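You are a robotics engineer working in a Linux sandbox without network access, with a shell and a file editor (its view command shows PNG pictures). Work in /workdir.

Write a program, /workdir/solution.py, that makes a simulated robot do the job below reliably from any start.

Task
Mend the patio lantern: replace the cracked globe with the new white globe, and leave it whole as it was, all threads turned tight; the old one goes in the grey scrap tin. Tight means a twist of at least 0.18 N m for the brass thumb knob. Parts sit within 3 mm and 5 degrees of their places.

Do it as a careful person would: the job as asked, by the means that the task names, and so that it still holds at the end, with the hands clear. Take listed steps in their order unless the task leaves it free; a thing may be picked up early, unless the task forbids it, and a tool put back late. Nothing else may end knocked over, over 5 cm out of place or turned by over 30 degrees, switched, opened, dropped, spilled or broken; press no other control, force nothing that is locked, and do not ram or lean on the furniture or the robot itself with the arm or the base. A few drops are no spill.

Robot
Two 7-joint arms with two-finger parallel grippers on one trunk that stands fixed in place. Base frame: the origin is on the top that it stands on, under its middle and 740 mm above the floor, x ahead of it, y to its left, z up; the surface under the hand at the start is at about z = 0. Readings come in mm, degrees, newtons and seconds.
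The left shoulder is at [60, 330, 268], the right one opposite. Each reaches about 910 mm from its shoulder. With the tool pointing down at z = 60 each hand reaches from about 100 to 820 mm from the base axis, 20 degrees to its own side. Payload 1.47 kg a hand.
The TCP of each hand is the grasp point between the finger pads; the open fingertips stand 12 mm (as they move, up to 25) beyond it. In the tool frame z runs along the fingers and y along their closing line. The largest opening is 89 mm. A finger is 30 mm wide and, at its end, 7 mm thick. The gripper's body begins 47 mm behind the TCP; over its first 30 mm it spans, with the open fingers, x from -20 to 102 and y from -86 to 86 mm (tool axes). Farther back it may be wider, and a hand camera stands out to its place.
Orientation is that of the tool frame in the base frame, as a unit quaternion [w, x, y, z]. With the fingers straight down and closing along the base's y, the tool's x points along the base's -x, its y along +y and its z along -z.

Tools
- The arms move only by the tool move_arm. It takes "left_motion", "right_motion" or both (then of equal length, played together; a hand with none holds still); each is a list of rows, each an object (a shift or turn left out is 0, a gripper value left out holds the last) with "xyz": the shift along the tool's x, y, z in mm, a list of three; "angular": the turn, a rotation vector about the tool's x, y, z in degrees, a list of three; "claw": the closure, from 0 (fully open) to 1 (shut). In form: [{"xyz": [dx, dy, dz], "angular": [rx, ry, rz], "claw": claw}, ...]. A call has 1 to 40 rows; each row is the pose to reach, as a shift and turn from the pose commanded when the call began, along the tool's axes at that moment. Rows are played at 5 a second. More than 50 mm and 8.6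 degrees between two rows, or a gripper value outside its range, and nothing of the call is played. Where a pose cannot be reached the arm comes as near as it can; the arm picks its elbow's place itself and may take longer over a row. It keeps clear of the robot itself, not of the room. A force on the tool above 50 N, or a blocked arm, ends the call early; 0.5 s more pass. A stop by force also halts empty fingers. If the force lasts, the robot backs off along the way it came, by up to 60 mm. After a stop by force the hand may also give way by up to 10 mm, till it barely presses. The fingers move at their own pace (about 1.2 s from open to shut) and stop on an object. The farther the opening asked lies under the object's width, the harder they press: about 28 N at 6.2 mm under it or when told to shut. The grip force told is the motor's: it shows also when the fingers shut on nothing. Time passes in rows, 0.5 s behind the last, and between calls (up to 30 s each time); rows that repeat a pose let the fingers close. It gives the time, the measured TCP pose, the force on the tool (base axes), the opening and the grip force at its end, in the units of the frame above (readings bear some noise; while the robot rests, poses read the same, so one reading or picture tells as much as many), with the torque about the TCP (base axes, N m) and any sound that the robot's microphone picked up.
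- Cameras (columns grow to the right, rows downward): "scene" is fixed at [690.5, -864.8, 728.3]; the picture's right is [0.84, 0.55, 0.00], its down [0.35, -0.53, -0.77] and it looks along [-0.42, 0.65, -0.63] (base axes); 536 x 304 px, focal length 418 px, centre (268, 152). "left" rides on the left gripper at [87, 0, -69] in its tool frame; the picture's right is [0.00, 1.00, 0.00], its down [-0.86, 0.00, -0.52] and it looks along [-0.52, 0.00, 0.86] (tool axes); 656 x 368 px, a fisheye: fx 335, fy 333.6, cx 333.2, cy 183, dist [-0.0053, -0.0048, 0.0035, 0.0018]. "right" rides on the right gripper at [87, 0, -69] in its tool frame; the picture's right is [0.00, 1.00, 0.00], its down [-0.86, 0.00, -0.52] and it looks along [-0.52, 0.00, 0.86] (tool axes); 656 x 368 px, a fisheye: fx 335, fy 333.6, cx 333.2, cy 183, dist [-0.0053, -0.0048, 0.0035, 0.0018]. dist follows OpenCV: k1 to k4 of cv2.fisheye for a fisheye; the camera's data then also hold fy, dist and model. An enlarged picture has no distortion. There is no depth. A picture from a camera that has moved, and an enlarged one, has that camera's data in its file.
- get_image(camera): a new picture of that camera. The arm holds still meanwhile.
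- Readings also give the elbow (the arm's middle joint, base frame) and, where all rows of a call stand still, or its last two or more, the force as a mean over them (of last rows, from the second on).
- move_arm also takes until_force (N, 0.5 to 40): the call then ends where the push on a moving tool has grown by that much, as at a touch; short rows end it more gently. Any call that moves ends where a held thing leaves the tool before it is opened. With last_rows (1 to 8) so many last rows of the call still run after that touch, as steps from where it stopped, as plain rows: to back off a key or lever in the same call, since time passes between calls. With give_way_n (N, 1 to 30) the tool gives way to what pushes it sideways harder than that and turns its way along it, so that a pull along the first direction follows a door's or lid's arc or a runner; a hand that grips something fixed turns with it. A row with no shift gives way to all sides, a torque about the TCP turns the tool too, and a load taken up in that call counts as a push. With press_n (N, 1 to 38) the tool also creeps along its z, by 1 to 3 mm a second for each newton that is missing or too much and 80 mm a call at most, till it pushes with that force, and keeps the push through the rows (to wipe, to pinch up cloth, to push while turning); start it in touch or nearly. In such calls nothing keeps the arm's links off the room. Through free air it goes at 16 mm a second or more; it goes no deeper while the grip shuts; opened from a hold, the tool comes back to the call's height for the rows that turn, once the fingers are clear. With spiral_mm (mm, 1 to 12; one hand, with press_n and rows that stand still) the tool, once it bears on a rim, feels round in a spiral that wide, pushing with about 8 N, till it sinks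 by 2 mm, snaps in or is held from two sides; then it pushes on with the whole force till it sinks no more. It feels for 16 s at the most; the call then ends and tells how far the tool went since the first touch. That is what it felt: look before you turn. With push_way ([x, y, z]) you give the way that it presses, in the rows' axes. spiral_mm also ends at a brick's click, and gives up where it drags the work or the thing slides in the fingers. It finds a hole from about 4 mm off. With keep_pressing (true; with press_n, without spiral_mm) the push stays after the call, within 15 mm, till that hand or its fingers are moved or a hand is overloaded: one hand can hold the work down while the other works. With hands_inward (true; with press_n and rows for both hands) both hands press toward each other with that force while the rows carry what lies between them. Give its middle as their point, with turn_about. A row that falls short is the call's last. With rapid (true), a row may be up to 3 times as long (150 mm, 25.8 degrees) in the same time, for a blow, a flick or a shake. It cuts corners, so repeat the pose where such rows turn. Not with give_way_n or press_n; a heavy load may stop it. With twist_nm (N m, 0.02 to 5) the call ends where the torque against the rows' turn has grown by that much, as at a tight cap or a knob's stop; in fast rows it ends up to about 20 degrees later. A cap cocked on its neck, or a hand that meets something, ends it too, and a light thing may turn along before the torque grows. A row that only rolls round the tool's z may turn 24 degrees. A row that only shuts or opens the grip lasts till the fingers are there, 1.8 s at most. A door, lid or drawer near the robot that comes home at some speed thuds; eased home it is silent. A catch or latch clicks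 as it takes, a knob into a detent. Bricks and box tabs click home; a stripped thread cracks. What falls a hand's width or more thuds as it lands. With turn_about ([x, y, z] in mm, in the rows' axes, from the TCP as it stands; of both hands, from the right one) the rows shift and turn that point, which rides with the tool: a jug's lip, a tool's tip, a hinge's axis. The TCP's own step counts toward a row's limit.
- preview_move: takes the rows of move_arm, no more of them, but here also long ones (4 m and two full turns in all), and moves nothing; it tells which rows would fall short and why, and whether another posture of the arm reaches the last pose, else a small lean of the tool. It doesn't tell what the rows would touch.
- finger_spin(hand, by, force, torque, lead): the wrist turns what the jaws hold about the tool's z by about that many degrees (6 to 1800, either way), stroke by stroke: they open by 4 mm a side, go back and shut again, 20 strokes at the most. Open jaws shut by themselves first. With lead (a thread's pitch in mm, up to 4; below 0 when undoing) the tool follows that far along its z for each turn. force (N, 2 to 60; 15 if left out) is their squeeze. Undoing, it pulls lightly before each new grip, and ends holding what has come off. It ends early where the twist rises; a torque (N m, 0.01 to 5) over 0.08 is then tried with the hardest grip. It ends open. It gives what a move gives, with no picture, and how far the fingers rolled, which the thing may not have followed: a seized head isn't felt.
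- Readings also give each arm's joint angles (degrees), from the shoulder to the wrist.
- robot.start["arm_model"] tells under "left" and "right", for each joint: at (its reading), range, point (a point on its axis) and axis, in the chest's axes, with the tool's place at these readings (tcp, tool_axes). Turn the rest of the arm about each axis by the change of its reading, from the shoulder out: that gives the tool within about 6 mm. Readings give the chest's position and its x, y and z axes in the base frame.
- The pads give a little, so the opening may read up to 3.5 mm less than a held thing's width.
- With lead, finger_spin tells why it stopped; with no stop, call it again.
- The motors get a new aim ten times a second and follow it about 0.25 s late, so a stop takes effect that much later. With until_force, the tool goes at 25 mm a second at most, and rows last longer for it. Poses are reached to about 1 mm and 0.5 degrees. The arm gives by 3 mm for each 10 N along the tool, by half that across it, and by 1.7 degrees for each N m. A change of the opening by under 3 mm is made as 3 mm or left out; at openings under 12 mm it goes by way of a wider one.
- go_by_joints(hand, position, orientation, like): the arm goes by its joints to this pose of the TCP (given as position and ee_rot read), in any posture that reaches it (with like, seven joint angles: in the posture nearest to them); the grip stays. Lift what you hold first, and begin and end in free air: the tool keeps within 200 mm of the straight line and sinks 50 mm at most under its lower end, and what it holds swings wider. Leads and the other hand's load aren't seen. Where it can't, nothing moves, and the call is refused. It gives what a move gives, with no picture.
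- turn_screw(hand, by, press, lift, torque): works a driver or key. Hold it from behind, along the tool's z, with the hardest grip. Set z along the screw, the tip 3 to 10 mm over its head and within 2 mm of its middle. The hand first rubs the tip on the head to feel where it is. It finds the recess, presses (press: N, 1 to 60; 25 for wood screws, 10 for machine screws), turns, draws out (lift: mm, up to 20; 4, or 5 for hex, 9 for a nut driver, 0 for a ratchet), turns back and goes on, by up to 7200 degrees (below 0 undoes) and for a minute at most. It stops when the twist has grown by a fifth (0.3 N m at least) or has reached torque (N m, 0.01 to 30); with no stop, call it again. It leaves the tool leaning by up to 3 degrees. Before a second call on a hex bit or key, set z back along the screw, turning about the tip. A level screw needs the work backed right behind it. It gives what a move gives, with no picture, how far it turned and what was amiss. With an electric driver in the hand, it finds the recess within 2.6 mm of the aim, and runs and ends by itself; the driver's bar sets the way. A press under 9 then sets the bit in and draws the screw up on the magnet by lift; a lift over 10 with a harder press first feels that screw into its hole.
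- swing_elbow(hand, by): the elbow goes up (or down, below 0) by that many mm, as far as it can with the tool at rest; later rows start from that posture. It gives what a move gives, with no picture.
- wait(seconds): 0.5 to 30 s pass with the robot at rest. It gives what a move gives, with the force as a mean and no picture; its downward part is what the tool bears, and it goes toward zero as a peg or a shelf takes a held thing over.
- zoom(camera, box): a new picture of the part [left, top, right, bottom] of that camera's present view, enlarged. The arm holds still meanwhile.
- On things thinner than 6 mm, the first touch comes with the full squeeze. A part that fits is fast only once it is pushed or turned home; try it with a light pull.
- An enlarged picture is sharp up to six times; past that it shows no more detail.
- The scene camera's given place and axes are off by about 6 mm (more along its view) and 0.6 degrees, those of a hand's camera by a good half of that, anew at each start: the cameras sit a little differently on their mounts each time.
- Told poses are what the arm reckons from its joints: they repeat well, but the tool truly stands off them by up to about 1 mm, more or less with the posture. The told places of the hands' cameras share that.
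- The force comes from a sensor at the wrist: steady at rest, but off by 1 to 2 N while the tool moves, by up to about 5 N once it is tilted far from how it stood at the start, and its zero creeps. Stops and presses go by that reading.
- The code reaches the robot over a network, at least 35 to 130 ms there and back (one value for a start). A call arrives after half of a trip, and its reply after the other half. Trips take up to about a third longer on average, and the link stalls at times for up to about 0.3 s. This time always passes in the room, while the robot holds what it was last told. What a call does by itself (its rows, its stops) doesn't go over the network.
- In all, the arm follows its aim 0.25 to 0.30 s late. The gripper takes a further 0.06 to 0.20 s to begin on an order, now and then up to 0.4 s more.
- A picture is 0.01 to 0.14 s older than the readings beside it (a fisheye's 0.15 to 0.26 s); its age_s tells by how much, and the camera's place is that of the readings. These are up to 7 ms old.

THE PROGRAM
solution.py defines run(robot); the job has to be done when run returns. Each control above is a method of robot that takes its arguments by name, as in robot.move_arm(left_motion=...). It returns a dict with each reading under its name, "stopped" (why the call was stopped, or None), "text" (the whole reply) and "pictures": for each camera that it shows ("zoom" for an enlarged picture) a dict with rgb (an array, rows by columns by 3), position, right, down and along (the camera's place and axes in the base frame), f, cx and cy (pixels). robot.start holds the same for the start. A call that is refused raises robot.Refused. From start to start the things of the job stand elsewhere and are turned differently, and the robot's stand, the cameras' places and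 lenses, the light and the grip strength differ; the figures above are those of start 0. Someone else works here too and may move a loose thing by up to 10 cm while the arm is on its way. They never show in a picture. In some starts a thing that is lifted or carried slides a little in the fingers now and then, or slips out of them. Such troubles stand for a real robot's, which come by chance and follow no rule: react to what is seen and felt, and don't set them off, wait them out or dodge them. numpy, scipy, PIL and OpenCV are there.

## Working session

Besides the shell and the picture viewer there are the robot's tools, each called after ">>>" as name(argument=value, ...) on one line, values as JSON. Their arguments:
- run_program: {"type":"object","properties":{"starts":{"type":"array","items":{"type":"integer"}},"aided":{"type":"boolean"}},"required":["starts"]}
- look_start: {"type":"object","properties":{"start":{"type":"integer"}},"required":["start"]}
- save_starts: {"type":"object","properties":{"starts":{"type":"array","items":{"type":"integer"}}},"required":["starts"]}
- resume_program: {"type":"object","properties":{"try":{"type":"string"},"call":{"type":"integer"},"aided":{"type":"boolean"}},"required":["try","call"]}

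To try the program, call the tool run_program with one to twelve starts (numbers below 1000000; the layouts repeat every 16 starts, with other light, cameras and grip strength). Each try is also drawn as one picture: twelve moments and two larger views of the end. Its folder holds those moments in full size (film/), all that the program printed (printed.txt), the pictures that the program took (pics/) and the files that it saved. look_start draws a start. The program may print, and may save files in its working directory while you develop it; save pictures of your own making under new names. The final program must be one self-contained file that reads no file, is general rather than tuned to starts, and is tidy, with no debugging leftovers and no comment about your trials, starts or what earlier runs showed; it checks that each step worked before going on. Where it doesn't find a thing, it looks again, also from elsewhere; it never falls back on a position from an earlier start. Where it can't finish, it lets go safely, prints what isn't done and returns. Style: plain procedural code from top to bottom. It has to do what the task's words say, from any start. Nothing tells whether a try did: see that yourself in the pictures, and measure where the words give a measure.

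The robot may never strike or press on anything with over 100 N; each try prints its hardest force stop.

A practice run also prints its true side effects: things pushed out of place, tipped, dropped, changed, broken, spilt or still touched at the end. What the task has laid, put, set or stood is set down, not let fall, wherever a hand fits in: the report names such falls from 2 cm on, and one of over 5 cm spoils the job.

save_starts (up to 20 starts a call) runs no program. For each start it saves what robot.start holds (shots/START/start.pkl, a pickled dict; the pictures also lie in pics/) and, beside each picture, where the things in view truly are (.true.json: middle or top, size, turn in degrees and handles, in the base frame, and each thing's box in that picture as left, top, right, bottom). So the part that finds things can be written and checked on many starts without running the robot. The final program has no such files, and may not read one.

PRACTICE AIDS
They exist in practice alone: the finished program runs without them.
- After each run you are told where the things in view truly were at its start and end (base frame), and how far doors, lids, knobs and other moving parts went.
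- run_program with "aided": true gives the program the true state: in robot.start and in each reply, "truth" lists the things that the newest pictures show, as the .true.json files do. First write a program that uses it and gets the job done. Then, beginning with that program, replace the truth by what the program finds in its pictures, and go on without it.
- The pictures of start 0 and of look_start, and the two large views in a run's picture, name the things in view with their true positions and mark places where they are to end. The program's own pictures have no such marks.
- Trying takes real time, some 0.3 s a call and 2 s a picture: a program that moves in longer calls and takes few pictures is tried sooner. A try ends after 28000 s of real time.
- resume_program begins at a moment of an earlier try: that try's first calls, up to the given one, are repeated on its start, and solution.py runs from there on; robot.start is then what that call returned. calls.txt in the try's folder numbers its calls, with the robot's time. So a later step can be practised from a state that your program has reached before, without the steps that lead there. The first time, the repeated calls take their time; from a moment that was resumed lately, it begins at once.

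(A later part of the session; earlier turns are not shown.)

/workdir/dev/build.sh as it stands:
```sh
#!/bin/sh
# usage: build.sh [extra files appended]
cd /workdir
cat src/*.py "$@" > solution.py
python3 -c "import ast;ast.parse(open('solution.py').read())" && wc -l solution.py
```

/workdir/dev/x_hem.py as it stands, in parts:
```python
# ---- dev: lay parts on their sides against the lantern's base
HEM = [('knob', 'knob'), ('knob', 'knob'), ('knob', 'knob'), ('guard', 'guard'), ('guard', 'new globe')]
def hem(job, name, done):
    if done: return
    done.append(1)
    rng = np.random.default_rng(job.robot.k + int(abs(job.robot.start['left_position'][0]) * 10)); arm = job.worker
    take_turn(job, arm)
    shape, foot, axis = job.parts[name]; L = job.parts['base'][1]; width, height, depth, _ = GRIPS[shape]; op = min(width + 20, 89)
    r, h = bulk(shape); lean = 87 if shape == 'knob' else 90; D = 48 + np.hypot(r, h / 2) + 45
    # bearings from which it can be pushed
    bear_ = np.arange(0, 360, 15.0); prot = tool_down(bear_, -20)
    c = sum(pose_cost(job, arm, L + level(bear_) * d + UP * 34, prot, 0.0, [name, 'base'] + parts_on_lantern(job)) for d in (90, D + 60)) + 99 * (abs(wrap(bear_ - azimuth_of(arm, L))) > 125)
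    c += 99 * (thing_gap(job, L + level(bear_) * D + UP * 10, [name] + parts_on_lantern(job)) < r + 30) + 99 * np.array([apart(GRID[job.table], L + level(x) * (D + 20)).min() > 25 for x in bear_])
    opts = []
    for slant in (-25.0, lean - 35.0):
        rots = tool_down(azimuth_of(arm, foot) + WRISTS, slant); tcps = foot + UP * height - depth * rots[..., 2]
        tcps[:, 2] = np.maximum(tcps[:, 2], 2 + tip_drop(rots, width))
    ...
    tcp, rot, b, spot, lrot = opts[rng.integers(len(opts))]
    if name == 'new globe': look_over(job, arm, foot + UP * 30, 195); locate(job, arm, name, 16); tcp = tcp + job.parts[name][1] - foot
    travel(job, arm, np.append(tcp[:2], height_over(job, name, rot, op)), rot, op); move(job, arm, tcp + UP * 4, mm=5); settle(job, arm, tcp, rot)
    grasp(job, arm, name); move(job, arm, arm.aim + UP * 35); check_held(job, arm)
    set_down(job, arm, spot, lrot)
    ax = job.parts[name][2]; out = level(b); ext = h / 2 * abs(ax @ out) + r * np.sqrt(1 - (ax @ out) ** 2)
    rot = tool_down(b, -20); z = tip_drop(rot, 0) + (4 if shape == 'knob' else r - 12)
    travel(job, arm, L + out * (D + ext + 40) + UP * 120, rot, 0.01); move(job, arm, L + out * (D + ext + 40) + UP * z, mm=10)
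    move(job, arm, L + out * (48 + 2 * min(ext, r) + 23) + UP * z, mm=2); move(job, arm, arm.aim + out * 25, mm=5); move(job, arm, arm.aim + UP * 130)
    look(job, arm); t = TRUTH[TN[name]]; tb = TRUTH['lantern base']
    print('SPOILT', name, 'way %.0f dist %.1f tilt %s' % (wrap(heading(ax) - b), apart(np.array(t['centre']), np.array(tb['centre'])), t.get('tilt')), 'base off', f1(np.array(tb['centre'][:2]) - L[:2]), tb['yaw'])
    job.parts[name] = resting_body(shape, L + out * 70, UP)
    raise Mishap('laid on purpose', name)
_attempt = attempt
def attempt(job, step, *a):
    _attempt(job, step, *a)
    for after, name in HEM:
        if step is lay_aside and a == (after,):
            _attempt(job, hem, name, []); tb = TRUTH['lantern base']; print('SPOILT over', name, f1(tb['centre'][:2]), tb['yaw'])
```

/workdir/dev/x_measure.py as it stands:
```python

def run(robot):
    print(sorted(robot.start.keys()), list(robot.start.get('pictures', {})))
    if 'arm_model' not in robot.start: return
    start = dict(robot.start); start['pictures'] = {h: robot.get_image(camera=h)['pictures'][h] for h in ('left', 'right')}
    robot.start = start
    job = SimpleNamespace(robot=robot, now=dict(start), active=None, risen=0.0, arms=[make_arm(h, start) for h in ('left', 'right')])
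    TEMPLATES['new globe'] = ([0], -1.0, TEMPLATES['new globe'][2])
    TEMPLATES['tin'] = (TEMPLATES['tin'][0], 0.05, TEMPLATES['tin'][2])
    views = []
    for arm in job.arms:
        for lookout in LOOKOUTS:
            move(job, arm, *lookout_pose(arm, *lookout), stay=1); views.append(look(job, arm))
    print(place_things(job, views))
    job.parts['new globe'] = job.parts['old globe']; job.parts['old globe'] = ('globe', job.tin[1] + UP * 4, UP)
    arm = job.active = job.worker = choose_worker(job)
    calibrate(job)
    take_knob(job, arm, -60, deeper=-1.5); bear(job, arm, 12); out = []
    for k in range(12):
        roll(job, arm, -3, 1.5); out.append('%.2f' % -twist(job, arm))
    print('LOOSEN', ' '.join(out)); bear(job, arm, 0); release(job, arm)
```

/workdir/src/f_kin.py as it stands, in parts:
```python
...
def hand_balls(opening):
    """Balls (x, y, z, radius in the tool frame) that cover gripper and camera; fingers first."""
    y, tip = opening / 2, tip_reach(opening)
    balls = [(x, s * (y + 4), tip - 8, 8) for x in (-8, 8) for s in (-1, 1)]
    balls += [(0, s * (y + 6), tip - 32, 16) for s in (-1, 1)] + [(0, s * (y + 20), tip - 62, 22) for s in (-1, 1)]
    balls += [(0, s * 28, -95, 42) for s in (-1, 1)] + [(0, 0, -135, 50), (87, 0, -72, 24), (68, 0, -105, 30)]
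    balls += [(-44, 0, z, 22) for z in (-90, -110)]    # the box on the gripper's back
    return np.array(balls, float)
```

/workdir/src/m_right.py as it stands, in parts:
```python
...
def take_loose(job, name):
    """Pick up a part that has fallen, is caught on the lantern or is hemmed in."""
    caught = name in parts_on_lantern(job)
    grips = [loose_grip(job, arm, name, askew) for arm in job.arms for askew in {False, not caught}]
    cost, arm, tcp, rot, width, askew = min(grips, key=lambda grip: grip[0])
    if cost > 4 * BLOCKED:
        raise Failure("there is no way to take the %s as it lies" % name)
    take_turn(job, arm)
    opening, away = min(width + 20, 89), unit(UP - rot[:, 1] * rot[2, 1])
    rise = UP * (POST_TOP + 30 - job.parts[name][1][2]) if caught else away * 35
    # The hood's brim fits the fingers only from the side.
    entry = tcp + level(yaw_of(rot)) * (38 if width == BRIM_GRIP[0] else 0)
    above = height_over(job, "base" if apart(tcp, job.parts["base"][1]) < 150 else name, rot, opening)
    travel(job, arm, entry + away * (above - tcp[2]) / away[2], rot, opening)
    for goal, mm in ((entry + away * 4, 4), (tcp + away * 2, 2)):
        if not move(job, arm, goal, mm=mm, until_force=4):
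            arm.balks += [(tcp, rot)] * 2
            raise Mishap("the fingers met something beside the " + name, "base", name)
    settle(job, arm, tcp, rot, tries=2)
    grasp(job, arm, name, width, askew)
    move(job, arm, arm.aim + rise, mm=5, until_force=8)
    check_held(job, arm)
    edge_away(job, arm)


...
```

```bash
cd /workdir && sed -i 's/(-44, 0, z, 22)/(-44, 0, z, 20)/' src/f_kin.py && sed -i 's/if cost > 4 \* BLOCKED:/if cost > 5 * BLOCKED:/' src/m_right.py && diff -r bak/src_0610 src; grep -ln "^TN\|^def f1\|^f1" dev/*.py; cut -c1-260 dev/trace.py; python3 - <<'E'
s=open('/workdir/dev/x_hem.py').read()
s=s.replace("HEM = [('knob', 'knob'), ('knob', 'knob'), ('knob', 'knob'), ('guard', 'guard'), ('guard', 'new globe')]","HEM = [('knob', 'knob', 0, 32), ('knob', 'knob', 0, 3), ('knob', 'knob', 87, 0), ('guard', 'guard', 90, 0)]")
s=s.replace("def hem(job, name, done):","def hem(job, name, lean, extra, done):").replace("lean = 87 if shape == 'knob' else 90; ","")
s=s.replace("2 * min(ext, r) + 23)","2 * min(ext, r) + 23 + extra)").replace("for after, name in HEM:","for after, name, lean, extra in HEM:").replace("_attempt(job, hem, name, [])","_attempt(job, hem, name, lean, extra, [])")
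open('/workdir/dev/x_hem2.py','w').write(s)
E
cat dev/fl.sh | cut -c1-200
```

```text
diff -r bak/src_0610/f_kin.py src/f_kin.py
84a85
>     balls += [(-44, 0, z, 20) for z in (-90, -110)]    # the box on the gripper's back
diff -r bak/src_0610/j_handle.py src/j_handle.py
221c221,222
<     if not move(job, arm, tcp + UP * 12, rot, mm=5, until_force=5):
---
>     if not move(job, arm, tcp + UP * 4, rot, mm=5, until_force=5):
>         arm.balks += [(tcp, rot)] * 2
diff -r bak/src_0610/m_right.py src/m_right.py
74c74
<     if cost > 4 * BLOCKED:
---
>     if cost > 5 * BLOCKED:
dev/f1.py
dev/g1.py
dev/g2.py
dev/k3.py
dev/k5.py
dev/mkres.py
dev/q1.py
dev/q2.py
dev/trace.py

# ---- dev tracing
TN={'base':'lantern base','new globe':'new white globe','old globe':'cracked globe','guard':'wire guard','hood':'lantern hood','knob':'brass thumb knob'}
def f1(v): return '['+' '.join('%.1f'%x for x in np.atleast_1d(v))+']'
def terr(name, body):
    t=TRUTH.get(TN[name])
    if not t: return ''
    h={'base':148,'globe':70,'guard':75,'hood':21,'knob':19}[body[0]]
    return '%s err%s tilt %.1f/%s'%(name,f1(body[1]+body[2]*h/2-t['centre']),np.degrees(np.arccos(np.clip(body[2][2],-1,1))),t.get('tilt'))
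def hs(job,arm): return 'p%s F%s T%.2f w%.0f op%.1f'%(f1(reading(job,arm,'position')),f1(felt(job,arm)),twist(job,arm),wrist_of(arm),reading(job,arm,'opening'))
def kn():
    k,b=TRUTH.get('brass thumb knob'),TRUTH.get('lantern base')
    return ' knob%s y%s base%s y%s'%(f1(k['centre']),k['yaw'],f1(b['centre'][:2]),b['yaw']) if k and b else ''
def traced(name,show):
    f=globals().get(name)
    if f is None: return
    def g(*a,**k):
        job=a[0]
        try: r=f(*a,**k)
        except Exception as e:
            if not getattr(e,'_t',0): print('#%d t%.0f %s RAISED %r'%(job.robot.k,job.now['t'],name,e)); e._t=1
            raise
        s=show(r,*a,**k)
        if s is not None: print('#%d t%.0f %s %s'%(job.robot.k,job.now['t'],name,s))
        return r
    globals()[name]=g
_search=search; LAST={}
def search(*a,**k):
    r=_search(*a,**k); LAST['s']=r; return r
traced('measure',lambda r,job,view,names,*a,**k:'%s s%.2f %s '%(r,LAST['s'][1],f1(LAST['s'][0][:2]))+' '.join(terr(n,job.parts[n]).split(' tilt')[0] for n in dict.fromkeys([names[0],names[-1]])))
traced('measure_grip',lambda r,job,arm,*a,**k:'grip%s '%f1(arm.grip[1])+terr(arm.holds,held_body(job,arm)))
traced('calibrate',lambda r,job:'%s %s %s '%(job.worker.hand,f1(job.worker.mount[:3]),f1(np.degrees(job.worker.mount[3:])))+terr('base',job.parts['base']))
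traced('settle',lambda r,job,arm,tcp,*a,**k:f1(reading(job,arm,'position')-tcp) if np.linalg.norm((reading(job,arm,'position')-tcp)*[1,1,.5])>.5 and k.get('tries',3)>1 else None)
traced('grasp',lambda r,job,arm,name,*a:name+' '+hs(job,arm))
traced('bear',lambda r,job,arm,f:'%s '%f+hs(job,arm) if f else None)
traced('screw',lambda r,job,arm,d,*a,**k:'%s/%.0f %s r%.1f '%(r,d,a[1:],job.risen)+hs(job,arm)+kn())
traced('is_attached',lambda r,job,arm:str(r)+' '+hs(job,arm))
traced('lower',lambda r,job,arm,h:'%s %.1f/%.1f '%(arm.holds,r,h)+hs(job,arm))
def _rc(r,job,arm,tcp,rot,op):
    c=pose_cost(job,arm,np.array([p[0] for p in r]),np.array([p[1] for p in r]),op,[arm.holds],load_balls(arm))
    return 'to%s n%d cost %.1f at %d ends %.1f %.1f'%(f1(tcp),len(r),c.max(),c.argmax(),c[0],c[-1]) if c.max()>max(4,c[0]+1) else None
traced('route',_rc)
traced('go_by_joints',lambda r,job,arm,tcp,rot,j=None:None if j is None else 'off %s like %s drift %.0f'%(f1(arm.aim-tcp),f1(abs(reading(job,arm,'joint angles')-j).max()),drift_of(arm,reading(job,arm,'joint angles')[None])[0][0]))
for _n in ('survey','lay_aside','put_on','discard_globe','unscrew','screw_on','find_again'): traced(_n,lambda r,job,*a:' '.join(x for x in a if isinstance(x,str))+' DONE')
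for _n in ('travel','lift','pick','stack','set_down','hover_over','take_knob'): traced(_n,lambda *a,**k:None)
traced('find_on_lantern',lambda r,job,arm,name:'%s %s z%.1f '%(name,r,job.parts[name][1][2])+terr(name,job.parts[name]))
traced('tighten',lambda r,job,arm,w,t:'%s %.2f'%(r,t)+kn())
traced('find_tin',lambda r,job,*a:'%s s%.2f %s'%(r,LAST['s'][1],f1(job.tin[1])))
traced('fit_loose_part',lambda r,job,*a:None) if 0 else None
_flp=fit_loose_part
def fit_loose_part(*a):
    r=_flp(*a); LAST['f']=r[0]; return r
traced('loose_grip',lambda r,job,arm,name,*a:'%s %s %s cost %.1f %s tilt %.0f roll %.2f'%(name,arm.hand,'askew' if r[5] else 'square',r[0],f1(r[2]),tilt_of(r[3]),r[3][2,1]) if r[0]<40 else None)
traced('edge_away',lambda r,job,arm:hs(job,arm)+kn())
traced('take_loose',lambda *a:None)
traced('put_down',lambda r,job,arm:'%s tilt %.0f w%.0f'%(r,tilt_of(arm.aim_rot),wrist_of(arm)))
traced('find_part',lambda r,job,arm,name,*a:'%s sh%.2f %s %s'%(r,LAST.get('f',0),f1(job.parts[name][2]),terr(name,job.parts[name])))
_bg=best_guesses
def best_guesses(views,bodies,radius,*a,**k):
    r=_bg(views,bodies,radius,*a,**k)
    if radius==STRAY and bodies[0][0]!='tin':
        o=[]
        for s,b in r:
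            if all(np.linalg.norm(middle_of(b)-m)>25 for _,m in o): o.append((s,middle_of(b)))
        print('   guesses',' '.join('%.2f%s'%(s,f1(m[:2])) for s,m in o[:3]))
    return r

_fpp=fit_perched_part
def fit_perched_part(v,*a):
    r=_fpp(v,*a); print('   perch views %d share %.2f foot %s lean %.0f'%(len(v),r[0],f1(r[1][1]-a[1]),lean_of(r[1][2]))); return r
for d in "$@"; do echo "== $d"; sed -n '/lay_aside guard DONE/,$p' $d/log.txt | grep 'RAISED\|!!\|RESULT\|SPOILT\|stopped:\|CRASH\|find_part\|letting\|route\|loose_grip\|lower' | grep -v 'the push on\
```

```bash
cd /workdir && grep -n "RESULT" dev/*.py | cut -c1-120 | head -5; sh dev/build.sh dev/trace.py dev/x_hem2.py dev/wrap.py
```

```text
dev/x_fall.py:29:        try: attempt(job, spoil, name, mode, []); print('RESULT', name, mode, terr(name, job.parts[name
dev/x_fall.py:30:        except Failure as e: print('RESULT FAILED', name, mode, e); job.parts[name] = resting_body(PART
2089 solution.py
```

>>> run_program(starts=[8423,7205,7210], aided=true)

```text
start 8423: the program ran to its end; ended at 1395 s after 706 calls; force stops 0; side effects: none; picture: runs/074_start8423/film.png
truly, at the start (base frame, mm): lantern base middle [437.0, 253.0, 74.0], turned 43.0 degrees; new white globe middle [337.0, 26.0, 35.0], turned 20.0 degrees; wire guard middle [437.0, 253.0, 82.0], turned 43.0 degrees; lantern hood middle [437.0, 253.0, 131.0], turned 43.0 degrees; brass thumb knob middle [437.0, 253.0, 151.0], turned 43.0 degrees; cracked globe middle [437.0, 253.0, 79.0], turned 43.0 degrees; lantern scrap top [800.0, -20.0, 4.0], turned 180.0 degrees; lantern leaflet middle [472.0, -314.0, 133.0], turned -161.0 degrees
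truly, at the end (base frame, mm): lantern base middle [427.0, 260.0, 74.0], turned 39.0 degrees; new white globe middle [426.0, 261.0, 79.0], turned 50.0 degrees; wire guard middle [426.0, 261.0, 82.0], turned -47.0 degrees; lantern hood middle [426.0, 261.0, 131.0], turned 73.0 degrees; brass thumb knob middle [427.0, 260.0, 151.0], turned -142.0 degrees; cracked globe middle [799.0, -22.0, 39.0], turned 76.0 degrees; lantern scrap top [800.0, -20.0, 4.0], turned 180.0 degrees

start 7205: the program ran to its end; ended at 936 s after 540 calls; force stops 0; side effects: none; picture: runs/074_start7205/film.png
truly, at the start (base frame, mm): lantern base middle [314.0, -326.0, 74.0], turned 177.0 degrees; new white globe middle [375.0, -169.0, 35.0], turned -166.0 degrees; wire guard middle [314.0, -326.0, 82.0], turned 177.0 degrees; lantern hood middle [314.0, -326.0, 131.0], turned 177.0 degrees; brass thumb knob middle [314.0, -326.0, 151.0], turned 177.0 degrees; cracked globe middle [314.0, -326.0, 79.0], turned 177.0 degrees; lantern scrap top [370.0, 250.0, 4.0], turned -90.0 degrees; lantern leaflet middle [589.0, -54.0, 133.0], turned -96.0 degrees
truly, at the end (base frame, mm): lantern base middle [302.0, -325.0, 74.0], turned 172.0 degrees; new white globe middle [302.0, -325.0, 79.0], turned 163.0 degrees; wire guard middle [303.0, -325.0, 82.0], turned 172.0 degrees; lantern hood middle [302.0, -325.0, 131.0], turned -168.0 degrees; brass thumb knob middle [302.0, -325.0, 151.0], turned 173.0 degrees; cracked globe middle [370.0, 252.0, 39.0], turned -123.0 degrees; lantern scrap top [370.0, 250.0, 4.0], turned -90.0 degrees

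start 7210: the program ran to its end; ended at 936 s after 535 calls; force stops 0; side effects: none; picture: runs/074_start7210/film.png
truly, at the start (base frame, mm): lantern base middle [627.0, -292.0, 74.0], turned -74.0 degrees; new white globe middle [669.0, 117.0, 35.0], turned 164.0 degrees; wire guard middle [627.0, -292.0, 82.0], turned -74.0 degrees; lantern hood middle [627.0, -292.0, 131.0], turned -74.0 degrees; brass thumb knob middle [627.0, -292.0, 151.0], turned -74.0 degrees; cracked globe middle [627.0, -292.0, 79.0], turned -74.0 degrees; lantern scrap top [300.0, 20.0, 4.0], turned 0.0 degrees; grey scrap tin middle [300.0, 20.0, 15.0], turned 0.0 degrees; lantern leaflet middle [420.0, 357.0, 133.0], turned -5.0 degrees
truly, at the end (base frame, mm): lantern base middle [624.0, -290.0, 74.0], turned -68.0 degrees; new white globe middle [625.0, -291.0, 79.0], turned 137.0 degrees; wire guard middle [625.0, -291.0, 82.0], turned -67.0 degrees; lantern hood middle [625.0, -290.0, 131.0], turned -65.0 degrees; brass thumb knob middle [624.0, -290.0, 151.0], turned 143.0 degrees; cracked globe middle [299.0, 22.0, 39.0], turned -21.0 degrees; lantern scrap top [300.0, 20.0, 4.0], turned 0.0 degrees
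```

```bash
cd /workdir && sh dev/build.sh; for d in runs/074_*; do echo "== $d"; grep 'RAISED\|SPOILT\|stopped:\|CRASH\|loose_grip\|trying\|done:\|hardest\|put_down' $d/log.txt | cut -c1-170; done
```

```text
1937 solution.py
== runs/074_start7205
#129 t198 put_down True tilt 0 w90
SPOILT knob way -120 dist 94.5 tilt 0 base off [-0.3 -0.5] 176.0
trying again: laid on purpose
#169 t266 loose_grip knob left square cost 38.8 [254.1 -241.2 30.1] tilt 45 roll -0.00
#169 t266 loose_grip knob right square cost 0.9 [265.4 -238.7 30.4] tilt -20 roll -0.00
#169 t266 loose_grip knob right askew cost 16.0 [265.9 -246.7 30.0] tilt -20 roll -0.00
#183 t299 put_down True tilt -20 w59
SPOILT over knob [312.0 -328.0] 176.0
SPOILT knob way -105 dist 65.0 tilt 0 base off [0.0 -0.4] 176.0
trying again: laid on purpose
#223 t376 loose_grip knob right square cost 7.6 [293.7 -256.6 31.0] tilt -30 roll 0.00
#223 t376 loose_grip knob right askew cost 24.2 [294.0 -257.1 28.2] tilt 55 roll 0.00
#239 t413 put_down True tilt -30 w73
SPOILT over knob [312.0 -328.0] 176.0
SPOILT knob way -34 dist 65.3 tilt 85 base off [-0.2 -0.7] 176.0
trying again: laid on purpose
#288 t509 loose_grip knob right square cost 6.9 [278.1 -258.1 30.9] tilt -35 roll 0.00
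#288 t509 loose_grip knob right askew cost 19.6 [278.5 -261.7 30.5] tilt -35 roll -0.00
#304 t549 put_down True tilt 50 w93
SPOILT over knob [312.0 -328.0] 176.0
#321 t578 put_down True tilt 0 w-0
#336 t607 put_down True tilt 0 w-0
SPOILT nothing guard
SPOILT over guard [312.0 -328.0] 176.0
done: the lantern is whole with its new globe, and the cracked one is in the tin
== runs/074_start7210
#143 t217 put_down True tilt 0 w90
SPOILT knob way -105 dist 94.8 tilt 0 base off [0.8 -0.4] -73.0
trying again: laid on purpose
#177 t280 loose_grip knob left square cost 11.9 [603.6 -186.2 28.5] tilt 55 roll 0.00
#177 t280 loose_grip knob left askew cost 20.3 [604.2 -192.0 28.2] tilt 55 roll 0.00
#177 t280 loose_grip knob right square cost 0.8 [605.4 -194.2 30.4] tilt -20 roll -0.00
#177 t280 loose_grip knob right askew cost 15.6 [600.4 -193.1 28.2] tilt 55 roll 0.00
#192 t315 put_down True tilt -20 w60
SPOILT over knob [628.0 -292.0] -73.0
SPOILT knob way -90 dist 66.0 tilt 0 base off [1.8 -0.1] -73.0
trying again: laid on purpose
#230 t392 loose_grip knob left square cost 15.6 [624.1 -212.8 28.5] tilt 55 roll 0.00
#230 t392 loose_grip knob left askew cost 24.6 [626.0 -218.5 28.2] tilt 55 roll 0.00
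#230 t392 loose_grip knob right square cost 8.7 [627.0 -218.0 31.0] tilt -30 roll -0.00
#230 t392 loose_grip knob right askew cost 20.9 [626.0 -218.5 28.2] tilt 55 roll 0.00
#245 t428 put_down True tilt -30 w60
SPOILT over knob [628.0 -292.0] -73.0
SPOILT knob way 29 dist 66.1 tilt 85 base off [1.0 -0.1] -73.0
trying again: laid on purpose
#279 t507 loose_grip knob left square cost 38.6 [640.5 -214.2 36.3] tilt -38 roll 0.26
#279 t507 loose_grip knob left askew cost 26.7 [640.0 -215.0 28.2] tilt 55 roll 0.00
#279 t507 loose_grip knob right square cost 6.2 [643.1 -216.1 31.0] tilt -33 roll 0.00
#279 t507 loose_grip knob right askew cost 18.6 [642.2 -218.9 30.5] tilt -35 roll 0.00
#297 t552 put_down True tilt 50 w-61
SPOILT over knob [628.0 -292.0] -73.0
#314 t579 put_down True tilt -0 w0
#329 t609 put_down True tilt -0 w-0
SPOILT nothing guard
SPOILT over guard [628.0 -292.0] -73.0
done: the lantern is whole with its new globe, and the cracked one is in the tin
== runs/074_start8423
#127 t194 put_down True tilt -0 w60
SPOILT knob way 30 dist 93.5 tilt 0 base off [-0.4 -0.2] 45.0
trying again: laid on purpose
#161 t259 loose_grip knob left square cost 0.7 [523.1 208.4 30.4] tilt -20 roll 0.00
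#161 t259 loose_grip knob left askew cost 15.9 [519.3 208.6 30.5] tilt -35 roll 0.00
#161 t259 loose_grip knob right square cost 13.4 [521.5 196.7 28.5] tilt 55 roll -0.00
#161 t259 loose_grip knob right askew cost 22.4 [521.4 203.0 28.2] tilt 55 roll -0.00
#176 t295 put_down True tilt -17 w-0
SPOILT over knob [435.0 254.0] 45.0
SPOILT knob way 60 dist 64.1 tilt 0 base off [-0.1 -0.4] 45.0
trying again: laid on purpose
#212 t362 loose_grip knob left square cost 7.4 [472.6 192.0 31.0] tilt -30 roll 0.00
#212 t362 loose_grip knob left askew cost 27.5 [472.5 191.6 30.5] tilt -35 roll 0.00
#212 t362 loose_grip knob right square cost 16.3 [475.3 187.6 28.5] tilt 55 roll -0.00
#212 t362 loose_grip knob right askew cost 25.8 [472.1 192.4 28.2] tilt 55 roll -0.00
#217 t384 grasp RAISED Mishap('the fingers missed the knob', 'knob')
trying again: the fingers missed the knob
SPOILT over knob [434.0 254.0] 44.0
SPOILT knob way 66 dist 64.0 tilt 90 base off [-0.0 -0.8] 44.0
trying again: laid on purpose
#273 t514 loose_grip knob left askew cost 19.2 [466.1 188.8 30.5] tilt -35 roll 0.00
#273 t514 loose_grip knob right askew cost 26.0 [465.0 184.4 28.2] tilt 55 roll -0.00
#287 t550 put_down False tilt -35 w-30
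#299 t578 loose_grip knob left square cost 1.9 [531.9 154.9 31.0] tilt -30 roll 0.00
#299 t578 loose_grip knob left askew cost 12.0 [524.7 147.7 28.5] tilt -5 roll 0.00
#299 t578 loose_grip knob right askew cost 22.2 [526.7 136.2 28.2] tilt 55 roll -0.00
#307 t612 travel RAISED Mishap('the knob slipped out', 'knob')
trying again: the knob slipped out
#322 t646 loose_grip knob left square cost 7.5 [561.6 52.5 30.5] tilt -5 roll -0.00
#322 t646 loose_grip knob left askew cost 12.0 [563.7 51.2 28.8] tilt -5 roll 0.00
#322 t646 loose_grip knob right square cost 27.4 [548.5 61.1 27.3] tilt 60 roll -0.00
#322 t646 loose_grip knob right askew cost 25.1 [560.1 42.6 30.3] tilt 40 roll 0.00
#334 t675 put_down False tilt 0 w60
#346 t702 loose_grip knob left square cost 2.3 [579.0 56.1 31.0] tilt -30 roll 0.00
#346 t702 loose_grip knob left askew cost 12.0 [589.3 61.2 29.0] tilt -5 roll 0.00
#346 t702 loose_grip knob right square cost 29.9 [580.1 56.8 30.8] tilt 25 roll -0.00
#346 t702 loose_grip knob right askew cost 22.8 [585.0 49.9 28.2] tilt 55 roll 0.00
#356 t732 lower RAISED Mishap('the knob slipped out', 'knob')
trying again: the knob slipped out
#371 t768 loose_grip knob left square cost 4.9 [605.5 -4.9 29.4] tilt 50 roll -0.00
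#371 t768 loose_grip knob left askew cost 12.0 [613.3 -19.2 29.1] tilt -5 roll 0.00
#371 t768 loose_grip knob right square cost 13.2 [605.1 -4.1 28.5] tilt 55 roll -0.00
#371 t768 loose_grip knob right askew cost 26.2 [609.0 -30.5 28.2] tilt 55 roll 0.00
#388 t804 put_down True tilt -35 w-74
SPOILT over knob [433.0 255.0] 44.0
#405 t831 put_down True tilt 0 w0
#419 t857 put_down True tilt -0 w15
SPOILT guard way 103 dist 90.5 tilt 90 base off [0.8 -0.5] 44.0
trying again: laid on purpose
#453 t947 loose_grip guard left square cost 13.7 [395.1 161.2 43.6] tilt -35 roll -0.50
#453 t947 loose_grip guard right square cost 19.8 [395.1 161.2 43.6] tilt -35 roll -0.50
#471 t1006 put_down True tilt 56 w93
SPOILT over guard [433.0 255.0] 44.0
#540 t1128 travel RAISED Mishap('the hood slipped out', 'hood')
trying again: the hood slipped out
done: the lantern is whole with its new globe, and the cracked one is in the tin
```

```bash
cd /workdir && sh dev/build.sh && cp solution.py bak/solution_075.py && cp -r src bak/src_0842 && diff bak/solution_071.py solution.py; awk 'length>120' solution.py | wc -l; ls runs | grep -c "start96[01][0-9]$"; ls shots 2>/dev/null | grep -c "^96"
```

```text
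1937 solution.py
555a556
>     balls += [(-44, 0, z, 20) for z in (-90, -110)]    # the box on the gripper's back
1274c1275,1276
<     if not move(job, arm, tcp + UP * 12, rot, mm=5, until_force=5):
---
>     if not move(job, arm, tcp + UP * 4, rot, mm=5, until_force=5):
>         arm.balks += [(tcp, rot)] * 2
1745c1747
<     if cost > 4 * BLOCKED:
---
>     if cost > 5 * BLOCKED:
0
0
0
```

>>> run_program(starts=[9601,9603,9605,9606,9607,9608,9609,9610,9611,9612,9613,9615])

```text
start 9601: the program ran to its end; ended at 882 s after 501 calls; force stops 0; side effects: none; picture: runs/075_start9601/film.png
truly, at the start (base frame, mm): lantern base middle [686.0, -191.0, 74.0], turned -82.0 degrees; new white globe middle [798.0, 72.0, 35.0], turned 34.0 degrees; wire guard middle [686.0, -191.0, 82.0], turned -82.0 degrees; lantern hood middle [686.0, -191.0, 131.0], turned -82.0 degrees; brass thumb knob middle [686.0, -191.0, 151.0], turned -82.0 degrees; cracked globe middle [686.0, -191.0, 79.0], turned -82.0 degrees; lantern scrap top [300.0, 20.0, 4.0], turned 0.0 degrees; lantern leaflet middle [680.0, 317.0, 133.0], turned -20.0 degrees; grey scrap tin middle [300.0, 20.0, 15.0], turned 0.0 degrees
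truly, at the end (base frame, mm): lantern base middle [688.0, -191.0, 74.0], turned -78.0 degrees; new white globe middle [688.0, -191.0, 79.0], turned 149.0 degrees; wire guard middle [689.0, -190.0, 82.0], turned -78.0 degrees; lantern hood middle [688.0, -191.0, 131.0], turned -32.0 degrees; brass thumb knob middle [688.0, -191.0, 151.0], turned 62.0 degrees; cracked globe middle [301.0, 23.0, 39.0], turned -38.0 degrees; lantern scrap top [300.0, 20.0, 4.0], turned 0.0 degrees
trying again: the new globe slipped out
trying again: the hood is not where it was
done: the lantern is whole with its new globe, and the cracked one is in the tin

start 9603: the program ran to its end; ended at 590 s after 368 calls; force stops 0; side effects: none; picture: runs/075_start9603/film.png
truly, at the start (base frame, mm): lantern base middle [172.0, -136.0, 74.0], turned -130.0 degrees; new white globe middle [408.0, -148.0, 35.0], turned -77.0 degrees; wire guard middle [172.0, -136.0, 82.0], turned -130.0 degrees; lantern hood middle [172.0, -136.0, 131.0], turned -130.0 degrees; brass thumb knob middle [172.0, -136.0, 151.0], turned -130.0 degrees; cracked globe middle [172.0, -136.0, 79.0], turned -130.0 degrees; lantern scrap top [370.0, 250.0, 4.0], turned -90.0 degrees; lantern leaflet middle [591.0, -60.0, 133.0], turned -94.0 degrees
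truly, at the end (base frame, mm): lantern base middle [172.0, -127.0, 74.0], turned -128.0 degrees; new white globe middle [171.0, -127.0, 79.0], turned -100.0 degrees; wire guard middle [171.0, -127.0, 82.0], turned -128.0 degrees; lantern hood middle [172.0, -126.0, 131.0], turned -111.0 degrees; brass thumb knob middle [172.0, -127.0, 151.0], turned -14.0 degrees; cracked globe middle [369.0, 252.0, 39.0], turned -66.0 degrees; lantern scrap top [370.0, 250.0, 4.0], turned -90.0 degrees
done: the lantern is whole with its new globe, and the cracked one is in the tin

start 9605: the program ran to its end; ended at 590 s after 362 calls; force stops 0; side effects: none; picture: runs/075_start9605/film.png
truly, at the start (base frame, mm): lantern base middle [314.0, -326.0, 74.0], turned 177.0 degrees; new white globe middle [375.0, -169.0, 35.0], turned -166.0 degrees; wire guard middle [314.0, -326.0, 82.0], turned 177.0 degrees; lantern hood middle [314.0, -326.0, 131.0], turned 177.0 degrees; brass thumb knob middle [314.0, -326.0, 151.0], turned 177.0 degrees; cracked globe middle [314.0, -326.0, 79.0], turned 177.0 degrees; lantern scrap top [370.0, 250.0, 4.0], turned -90.0 degrees; lantern leaflet middle [589.0, -54.0, 133.0], turned -96.0 degrees; grey scrap tin middle [370.0, 250.0, 15.0], turned -90.0 degrees
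truly, at the end (base frame, mm): lantern base middle [305.0, -321.0, 74.0], turned -180.0 degrees; new white globe middle [305.0, -321.0, 79.0], turned 125.0 degrees; wire guard middle [306.0, -321.0, 82.0], turned -120.0 degrees; lantern hood middle [306.0, -320.0, 131.0], turned -161.0 degrees; brass thumb knob middle [305.0, -321.0, 151.0], turned -51.0 degrees; cracked globe middle [371.0, 248.0, 39.0], turned -120.0 degrees; lantern scrap top [370.0, 250.0, 4.0], turned -90.0 degrees
done: the lantern is whole with its new globe, and the cracked one is in the tin

start 9606: the program ran to its end; ended at 618 s after 368 calls; force stops 0; side effects: none; picture: runs/075_start9606/film.png
truly, at the start (base frame, mm): lantern base middle [386.0, 208.0, 74.0], turned 66.0 degrees; new white globe middle [432.0, 96.0, 35.0], turned -92.0 degrees; wire guard middle [386.0, 208.0, 82.0], turned 66.0 degrees; lantern hood middle [386.0, 208.0, 131.0], turned 66.0 degrees; brass thumb knob middle [386.0, 208.0, 151.0], turned 66.0 degrees; cracked globe middle [386.0, 208.0, 79.0], turned 66.0 degrees; lantern scrap top [800.0, -20.0, 4.0], turned 180.0 degrees
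truly, at the end (base frame, mm): lantern base middle [377.0, 212.0, 74.0], turned 63.0 degrees; new white globe middle [378.0, 212.0, 79.0], turned -86.0 degrees; wire guard middle [377.0, 211.0, 82.0], turned 63.0 degrees; lantern hood middle [377.0, 212.0, 131.0], turned 81.0 degrees; brass thumb knob middle [377.0, 212.0, 151.0], turned -151.0 degrees; cracked globe middle [801.0, -17.0, 39.0], turned 109.0 degrees; lantern scrap top [800.0, -20.0, 4.0], turned -180.0 degrees
trying again: the knob has slid in the fingers
done: the lantern is whole with its new globe, and the cracked one is in the tin

start 9607: the program ran to its end; ended at 599 s after 375 calls; force stops 0; side effects: none; picture: runs/075_start9607/film.png
truly, at the start (base frame, mm): lantern base middle [437.0, 253.0, 74.0], turned 43.0 degrees; new white globe middle [337.0, 26.0, 35.0], turned 20.0 degrees; wire guard middle [437.0, 253.0, 82.0], turned 43.0 degrees; lantern hood middle [437.0, 253.0, 131.0], turned 43.0 degrees; brass thumb knob middle [437.0, 253.0, 151.0], turned 43.0 degrees; cracked globe middle [437.0, 253.0, 79.0], turned 43.0 degrees; lantern scrap top [800.0, -20.0, 4.0], turned 180.0 degrees; lantern leaflet middle [472.0, -314.0, 133.0], turned -161.0 degrees
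truly, at the end (base frame, mm): lantern base middle [423.0, 256.0, 74.0], turned 54.0 degrees; new white globe middle [423.0, 256.0, 79.0], turned 62.0 degrees; wire guard middle [423.0, 255.0, 82.0], turned 55.0 degrees; lantern hood middle [423.0, 256.0, 131.0], turned 89.0 degrees; brass thumb knob middle [423.0, 256.0, 151.0], turned -163.0 degrees; cracked globe middle [802.0, -19.0, 39.0], turned 79.0 degrees; lantern scrap top [800.0, -20.0, 4.0], turned 180.0 degrees
done: the lantern is whole with its new globe, and the cracked one is in the tin

start 9608: the program ran to its end; ended at 649 s after 392 calls; force stops 0; side effects: none; picture: runs/075_start9608/film.png
truly, at the start (base frame, mm): lantern base middle [164.0, -194.0, 74.0], turned -131.0 degrees; new white globe middle [345.0, -194.0, 35.0], turned 4.0 degrees; wire guard middle [164.0, -194.0, 82.0], turned -131.0 degrees; lantern hood middle [164.0, -194.0, 131.0], turned -131.0 degrees; brass thumb knob middle [164.0, -194.0, 151.0], turned -131.0 degrees; cracked globe middle [164.0, -194.0, 79.0], turned -131.0 degrees; lantern scrap top [370.0, 150.0, 4.0], turned -90.0 degrees
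truly, at the end (base frame, mm): lantern base middle [159.0, -196.0, 74.0], turned -125.0 degrees; new white globe middle [158.0, -196.0, 79.0], turned -43.0 degrees; wire guard middle [157.0, -196.0, 82.0], turned 175.0 degrees; lantern hood middle [158.0, -196.0, 131.0], turned -57.0 degrees; brass thumb knob middle [159.0, -196.0, 151.0], turned -27.0 degrees; cracked globe middle [370.0, 149.0, 39.0], turned -3.0 degrees; lantern scrap top [370.0, 150.0, 4.0], turned -90.0 degrees
trying again: the hood is not where it was
done: the lantern is whole with its new globe, and the cracked one is in the tin

start 9609: the program ran to its end; ended at 790 s after 458 calls; force stops 0; side effects: none; picture: runs/075_start9609/film.png
truly, at the start (base frame, mm): lantern base middle [568.0, -305.0, 74.0], turned -63.0 degrees; new white globe middle [726.0, -52.0, 35.0], turned 1.0 degrees; wire guard middle [568.0, -305.0, 82.0], turned -63.0 degrees; lantern hood middle [568.0, -305.0, 131.0], turned -63.0 degrees; brass thumb knob middle [568.0, -305.0, 151.0], turned -63.0 degrees; cracked globe middle [568.0, -305.0, 79.0], turned -63.0 degrees; lantern scrap top [300.0, 20.0, 4.0], turned 0.0 degrees; grey scrap tin middle [300.0, 20.0, 15.0], turned 0.0 degrees
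truly, at the end (base frame, mm): lantern base middle [565.0, -302.0, 74.0], turned -61.0 degrees; new white globe middle [565.0, -303.0, 79.0], turned -13.0 degrees; wire guard middle [564.0, -302.0, 82.0], turned -99.0 degrees; lantern hood middle [565.0, -303.0, 131.0], turned -34.0 degrees; brass thumb knob middle [565.0, -302.0, 151.0], turned -103.0 degrees; cracked globe middle [300.0, 22.0, 39.0], turned -13.0 degrees; lantern scrap top [300.0, 20.0, 4.0], turned 0.0 degrees
trying again: the guard is not where it was
trying again: the knob slipped out
done: the lantern is whole with its new globe, and the cracked one is in the tin

start 9610: the program ran to its end; ended at 581 s after 379 calls; force stops 0; side effects: none; picture: runs/075_start9610/film.png
truly, at the start (base frame, mm): lantern base middle [627.0, -292.0, 74.0], turned -74.0 degrees; new white globe middle [669.0, 117.0, 35.0], turned 164.0 degrees; wire guard middle [627.0, -292.0, 82.0], turned -74.0 degrees; lantern hood middle [627.0, -292.0, 131.0], turned -74.0 degrees; brass thumb knob middle [627.0, -292.0, 151.0], turned -74.0 degrees; cracked globe middle [627.0, -292.0, 79.0], turned -74.0 degrees; lantern scrap top [300.0, 20.0, 4.0], turned 0.0 degrees; grey scrap tin middle [300.0, 20.0, 15.0], turned 0.0 degrees; lantern leaflet middle [421.0, 357.0, 133.0], turned -5.0 degrees
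truly, at the end (base frame, mm): lantern base middle [622.0, -289.0, 74.0], turned -62.0 degrees; new white globe middle [622.0, -289.0, 79.0], turned 142.0 degrees; wire guard middle [622.0, -289.0, 82.0], turned -61.0 degrees; lantern hood middle [622.0, -288.0, 131.0], turned -28.0 degrees; brass thumb knob middle [622.0, -289.0, 151.0], turned 1.0 degrees; cracked globe middle [298.0, 23.0, 39.0], turned -21.0 degrees; lantern scrap top [300.0, 20.0, 4.0], turned 0.0 degrees
done: the lantern is whole with its new globe, and the cracked one is in the tin

start 9611: the program ran to its end; ended at 654 s after 393 calls; force stops 0; side effects: none; picture: runs/075_start9611/film.png
truly, at the start (base frame, mm): lantern base middle [237.0, 108.0, 74.0], turned 48.0 degrees; new white globe middle [519.0, -103.0, 35.0], turned -68.0 degrees; wire guard middle [237.0, 108.0, 82.0], turned 48.0 degrees; lantern hood middle [237.0, 108.0, 131.0], turned 48.0 degrees; brass thumb knob middle [237.0, 108.0, 151.0], turned 48.0 degrees; cracked globe middle [237.0, 108.0, 79.0], turned 48.0 degrees; lantern scrap top [800.0, -20.0, 4.0], turned 180.0 degrees
truly, at the end (base frame, mm): lantern base middle [234.0, 103.0, 74.0], turned 51.0 degrees; new white globe middle [234.0, 103.0, 79.0], turned -19.0 degrees; wire guard middle [234.0, 103.0, 82.0], turned 51.0 degrees; lantern hood middle [234.0, 103.0, 131.0], turned 83.0 degrees; brass thumb knob middle [234.0, 103.0, 151.0], turned 161.0 degrees; cracked globe middle [798.0, -25.0, 39.0], turned 32.0 degrees; lantern scrap top [800.0, -20.0, 4.0], turned 180.0 degrees
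trying again: the new globe is not where it was
done: the lantern is whole with its new globe, and the cracked one is in the tin

start 9612: the program ran to its end; ended at 619 s after 388 calls; force stops 0; side effects: none; picture: runs/075_start9612/film.png
truly, at the start (base frame, mm): lantern base middle [283.0, -207.0, 74.0], turned -145.0 degrees; new white globe middle [39.0, 97.0, 35.0], turned -170.0 degrees; wire guard middle [283.0, -207.0, 82.0], turned -145.0 degrees; lantern hood middle [283.0, -207.0, 131.0], turned -145.0 degrees; brass thumb knob middle [283.0, -207.0, 151.0], turned -145.0 degrees; cracked globe middle [283.0, -207.0, 79.0], turned -145.0 degrees; lantern scrap top [370.0, 350.0, 4.0], turned -90.0 degrees; lantern leaflet middle [585.0, 64.0, 133.0], turned -94.0 degrees
truly, at the end (base frame, mm): lantern base middle [273.0, -207.0, 74.0], turned -147.0 degrees; new white globe middle [273.0, -206.0, 79.0], turned -83.0 degrees; wire guard middle [273.0, -207.0, 82.0], turned 139.0 degrees; lantern hood middle [273.0, -207.0, 131.0], turned -127.0 degrees; brass thumb knob middle [273.0, -207.0, 151.0], turned -55.0 degrees; cracked globe middle [371.0, 351.0, 39.0], turned -17.0 degrees; lantern scrap top [370.0, 350.0, 4.0], turned -90.0 degrees
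done: the lantern is whole with its new globe, and the cracked one is in the tin

start 9613: the program ran to its end; ended at 714 s after 459 calls; force stops 0; side effects: none; picture: runs/075_start9613/film.png
truly, at the start (base frame, mm): lantern base middle [166.0, -141.0, 74.0], turned 141.0 degrees; new white globe middle [34.0, -210.0, 35.0], turned 62.0 degrees; wire guard middle [166.0, -141.0, 82.0], turned 141.0 degrees; lantern hood middle [166.0, -141.0, 131.0], turned 141.0 degrees; brass thumb knob middle [166.0, -141.0, 151.0], turned 141.0 degrees; cracked globe middle [166.0, -141.0, 79.0], turned 141.0 degrees; lantern scrap top [370.0, 150.0, 4.0], turned -90.0 degrees; lantern leaflet middle [665.0, 34.0, 133.0], turned -101.0 degrees; grey scrap tin middle [370.0, 150.0, 15.0], turned -90.0 degrees
truly, at the end (base frame, mm): lantern base middle [162.0, -139.0, 74.0], turned 137.0 degrees; new white globe middle [162.0, -139.0, 79.0], turned 64.0 degrees; wire guard middle [162.0, -140.0, 82.0], turned 137.0 degrees; lantern hood middle [163.0, -140.0, 131.0], turned 161.0 degrees; brass thumb knob middle [162.0, -139.0, 151.0], turned -118.0 degrees; cracked globe middle [372.0, 151.0, 39.0], turned -172.0 degrees; lantern scrap top [370.0, 150.0, 4.0], turned -90.0 degrees
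done: the lantern is whole with its new globe, and the cracked one is in the tin

start 9615: the program ran to its end; ended at 783 s after 452 calls; force stops 0; side effects: none; picture: runs/075_start9615/film.png
truly, at the start (base frame, mm): lantern base middle [737.0, -170.0, 74.0], turned -124.0 degrees; new white globe middle [615.0, -108.0, 35.0], turned 54.0 degrees; wire guard middle [737.0, -170.0, 82.0], turned -124.0 degrees; lantern hood middle [737.0, -170.0, 131.0], turned -124.0 degrees; brass thumb knob middle [737.0, -170.0, 151.0], turned -124.0 degrees; cracked globe middle [737.0, -170.0, 79.0], turned -124.0 degrees; lantern scrap top [300.0, 20.0, 4.0], turned 0.0 degrees; lantern leaflet middle [530.0, 279.0, 133.0], turned -20.0 degrees; grey scrap tin middle [300.0, 20.0, 15.0], turned 0.0 degrees
truly, at the end (base frame, mm): lantern base middle [733.0, -173.0, 74.0], turned -123.0 degrees; new white globe middle [733.0, -172.0, 79.0], turned 43.0 degrees; wire guard middle [734.0, -172.0, 82.0], turned -124.0 degrees; lantern hood middle [733.0, -172.0, 131.0], turned -106.0 degrees; brass thumb knob middle [733.0, -173.0, 151.0], turned 64.0 degrees; cracked globe middle [300.0, 21.0, 39.0], turned -78.0 degrees; lantern scrap top [300.0, 20.0, 4.0], turned 0.0 degrees
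trying again: the old globe slipped out
trying again: the old globe is not where it was
trying again: the knob slipped out
done: the lantern is whole with its new globe, and the cracked one is in the tin
```

```bash
cd /workdir && for d in runs/075_*; do echo $d $(tail -1 $d/calls.txt); done; sh dev/build.sh dev/x_measure.py dev/wrap.py
```

```text
runs/075_start9601 501 882.0 s go_by_joints
runs/075_start9603 368 589.9 s go_by_joints
runs/075_start9605 362 589.6 s go_by_joints
runs/075_start9606 368 617.4 s move_arm
runs/075_start9607 375 599.3 s go_by_joints
runs/075_start9608 392 649.2 s move_arm
runs/075_start9609 458 789.8 s move_arm
runs/075_start9610 379 581.4 s move_arm
runs/075_start9611 393 653.5 s move_arm
runs/075_start9612 388 619.4 s move_arm
runs/075_start9613 459 713.6 s go_by_joints
runs/075_start9615 452 782.9 s go_by_joints
1995 solution.py
```

>>> resume_program(try="runs/075_start9615", call=452)

```text
start 9615: the program ran to its end; ended at 856 s after 54 calls; force stops 0; side effects: none; picture: runs/076_start9615/film.png
truly, at the start (base frame, mm): lantern base middle [737.0, -170.0, 74.0], turned -124.0 degrees; new white globe middle [615.0, -108.0, 35.0], turned 54.0 degrees; wire guard middle [737.0, -170.0, 82.0], turned -124.0 degrees; lantern hood middle [737.0, -170.0, 131.0], turned -124.0 degrees; brass thumb knob middle [737.0, -170.0, 151.0], turned -124.0 degrees; cracked globe middle [737.0, -170.0, 79.0], turned -124.0 degrees; lantern scrap top [300.0, 20.0, 4.0], turned 0.0 degrees; lantern leaflet middle [530.0, 279.0, 133.0], turned -20.0 degrees; grey scrap tin middle [300.0, 20.0, 15.0], turned 0.0 degrees
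truly, at the end (base frame, mm): lantern base middle [732.0, -171.0, 74.0], turned -120.0 degrees; new white globe middle [732.0, -171.0, 79.0], turned 46.0 degrees; wire guard middle [732.0, -171.0, 82.0], turned -121.0 degrees; lantern hood middle [731.0, -171.0, 131.0], turned -102.0 degrees; brass thumb knob middle [732.0, -171.0, 151.0], turned 69.0 degrees; cracked globe middle [300.0, 21.0, 39.0], turned -78.0 degrees; lantern scrap top [300.0, 20.0, 4.0], turned 0.0 degrees
```

>>> resume_program(try="runs/075_start9605", call=362)

```text
start 9605: the program ran to its end; ended at 664 s after 55 calls; force stops 0; side effects: none; picture: runs/077_start9605/film.png
truly, at the start (base frame, mm): lantern base middle [314.0, -326.0, 74.0], turned 177.0 degrees; new white globe middle [375.0, -169.0, 35.0], turned -166.0 degrees; wire guard middle [314.0, -326.0, 82.0], turned 177.0 degrees; lantern hood middle [314.0, -326.0, 131.0], turned 177.0 degrees; brass thumb knob middle [314.0, -326.0, 151.0], turned 177.0 degrees; cracked globe middle [314.0, -326.0, 79.0], turned 177.0 degrees; lantern scrap top [370.0, 250.0, 4.0], turned -90.0 degrees; lantern leaflet middle [589.0, -54.0, 133.0], turned -96.0 degrees; grey scrap tin middle [370.0, 250.0, 15.0], turned -90.0 degrees
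truly, at the end (base frame, mm): lantern base middle [304.0, -320.0, 74.0], turned -178.0 degrees; new white globe middle [304.0, -321.0, 79.0], turned 127.0 degrees; wire guard middle [305.0, -320.0, 82.0], turned -117.0 degrees; lantern hood middle [305.0, -320.0, 131.0], turned -159.0 degrees; brass thumb knob middle [304.0, -320.0, 151.0], turned -47.0 degrees; cracked globe middle [371.0, 248.0, 39.0], turned -120.0 degrees; lantern scrap top [370.0, 250.0, 4.0], turned -90.0 degrees; lantern leaflet middle [589.0, -54.0, 133.0], turned -96.0 degrees
```

>>> resume_program(try="runs/075_start9606", call=368)

```text
start 9606: the program ran to its end; ended at 691 s after 50 calls; force stops 0; side effects: none; picture: runs/078_start9606/film.png
truly, at the start (base frame, mm): lantern base middle [386.0, 208.0, 74.0], turned 66.0 degrees; new white globe middle [432.0, 96.0, 35.0], turned -92.0 degrees; wire guard middle [386.0, 208.0, 82.0], turned 66.0 degrees; lantern hood middle [386.0, 208.0, 131.0], turned 66.0 degrees; brass thumb knob middle [386.0, 208.0, 151.0], turned 66.0 degrees; cracked globe middle [386.0, 208.0, 79.0], turned 66.0 degrees; lantern scrap top [800.0, -20.0, 4.0], turned 180.0 degrees
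truly, at the end (base frame, mm): lantern base middle [376.0, 213.0, 74.0], turned 65.0 degrees; new white globe middle [377.0, 213.0, 79.0], turned -84.0 degrees; wire guard middle [377.0, 212.0, 82.0], turned 65.0 degrees; lantern hood middle [377.0, 213.0, 131.0], turned 84.0 degrees; brass thumb knob middle [376.0, 213.0, 151.0], turned -148.0 degrees; cracked globe middle [801.0, -17.0, 39.0], turned 109.0 degrees; lantern scrap top [800.0, -20.0, 4.0], turned -180.0 degrees
```

>>> resume_program(try="runs/075_start9609", call=458)

```text
start 9609: the program ran to its end; ended at 857 s after 54 calls; force stops 0; side effects: none; picture: runs/079_start9609/film.png
truly, at the start (base frame, mm): lantern base middle [568.0, -305.0, 74.0], turned -63.0 degrees; new white globe middle [726.0, -52.0, 35.0], turned 1.0 degrees; wire guard middle [568.0, -305.0, 82.0], turned -63.0 degrees; lantern hood middle [568.0, -305.0, 131.0], turned -63.0 degrees; brass thumb knob middle [568.0, -305.0, 151.0], turned -63.0 degrees; cracked globe middle [568.0, -305.0, 79.0], turned -63.0 degrees; lantern scrap top [300.0, 20.0, 4.0], turned 0.0 degrees; grey scrap tin middle [300.0, 20.0, 15.0], turned 0.0 degrees
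truly, at the end (base frame, mm): lantern base middle [563.0, -303.0, 74.0], turned -55.0 degrees; new white globe middle [563.0, -303.0, 79.0], turned -6.0 degrees; wire guard middle [562.0, -303.0, 82.0], turned -92.0 degrees; lantern hood middle [563.0, -303.0, 131.0], turned -27.0 degrees; brass thumb knob middle [563.0, -303.0, 151.0], turned -95.0 degrees; cracked globe middle [300.0, 22.0, 39.0], turned -13.0 degrees; lantern scrap top [300.0, 20.0, 4.0], turned 0.0 degrees
```

```bash
cd /workdir && sh dev/build.sh && cmp solution.py bak/solution_075.py && echo restored; grep "LOOSEN\|CRASH" runs/07[6-9]_*/log.txt
```

```text
1937 solution.py
restored
runs/076_start9615/log.txt:LOOSEN 0.21 0.22 0.24 0.25 0.26 0.25 0.22 0.16 0.07 0.15 0.16 0.11
runs/077_start9605/log.txt:LOOSEN 0.24 0.21 0.20 0.16 0.14 0.11 0.16 0.15 0.13 0.17 0.28 0.31
runs/078_start9606/log.txt:LOOSEN 0.21 0.21 0.27 0.18 0.22 0.24 0.16 0.19 0.14 0.06 0.08 0.09
runs/079_start9609/log.txt:LOOSEN 0.19 0.12 0.09 0.10 0.11 0.20 0.35 0.34 0.29 0.29 0.26 0.22
```

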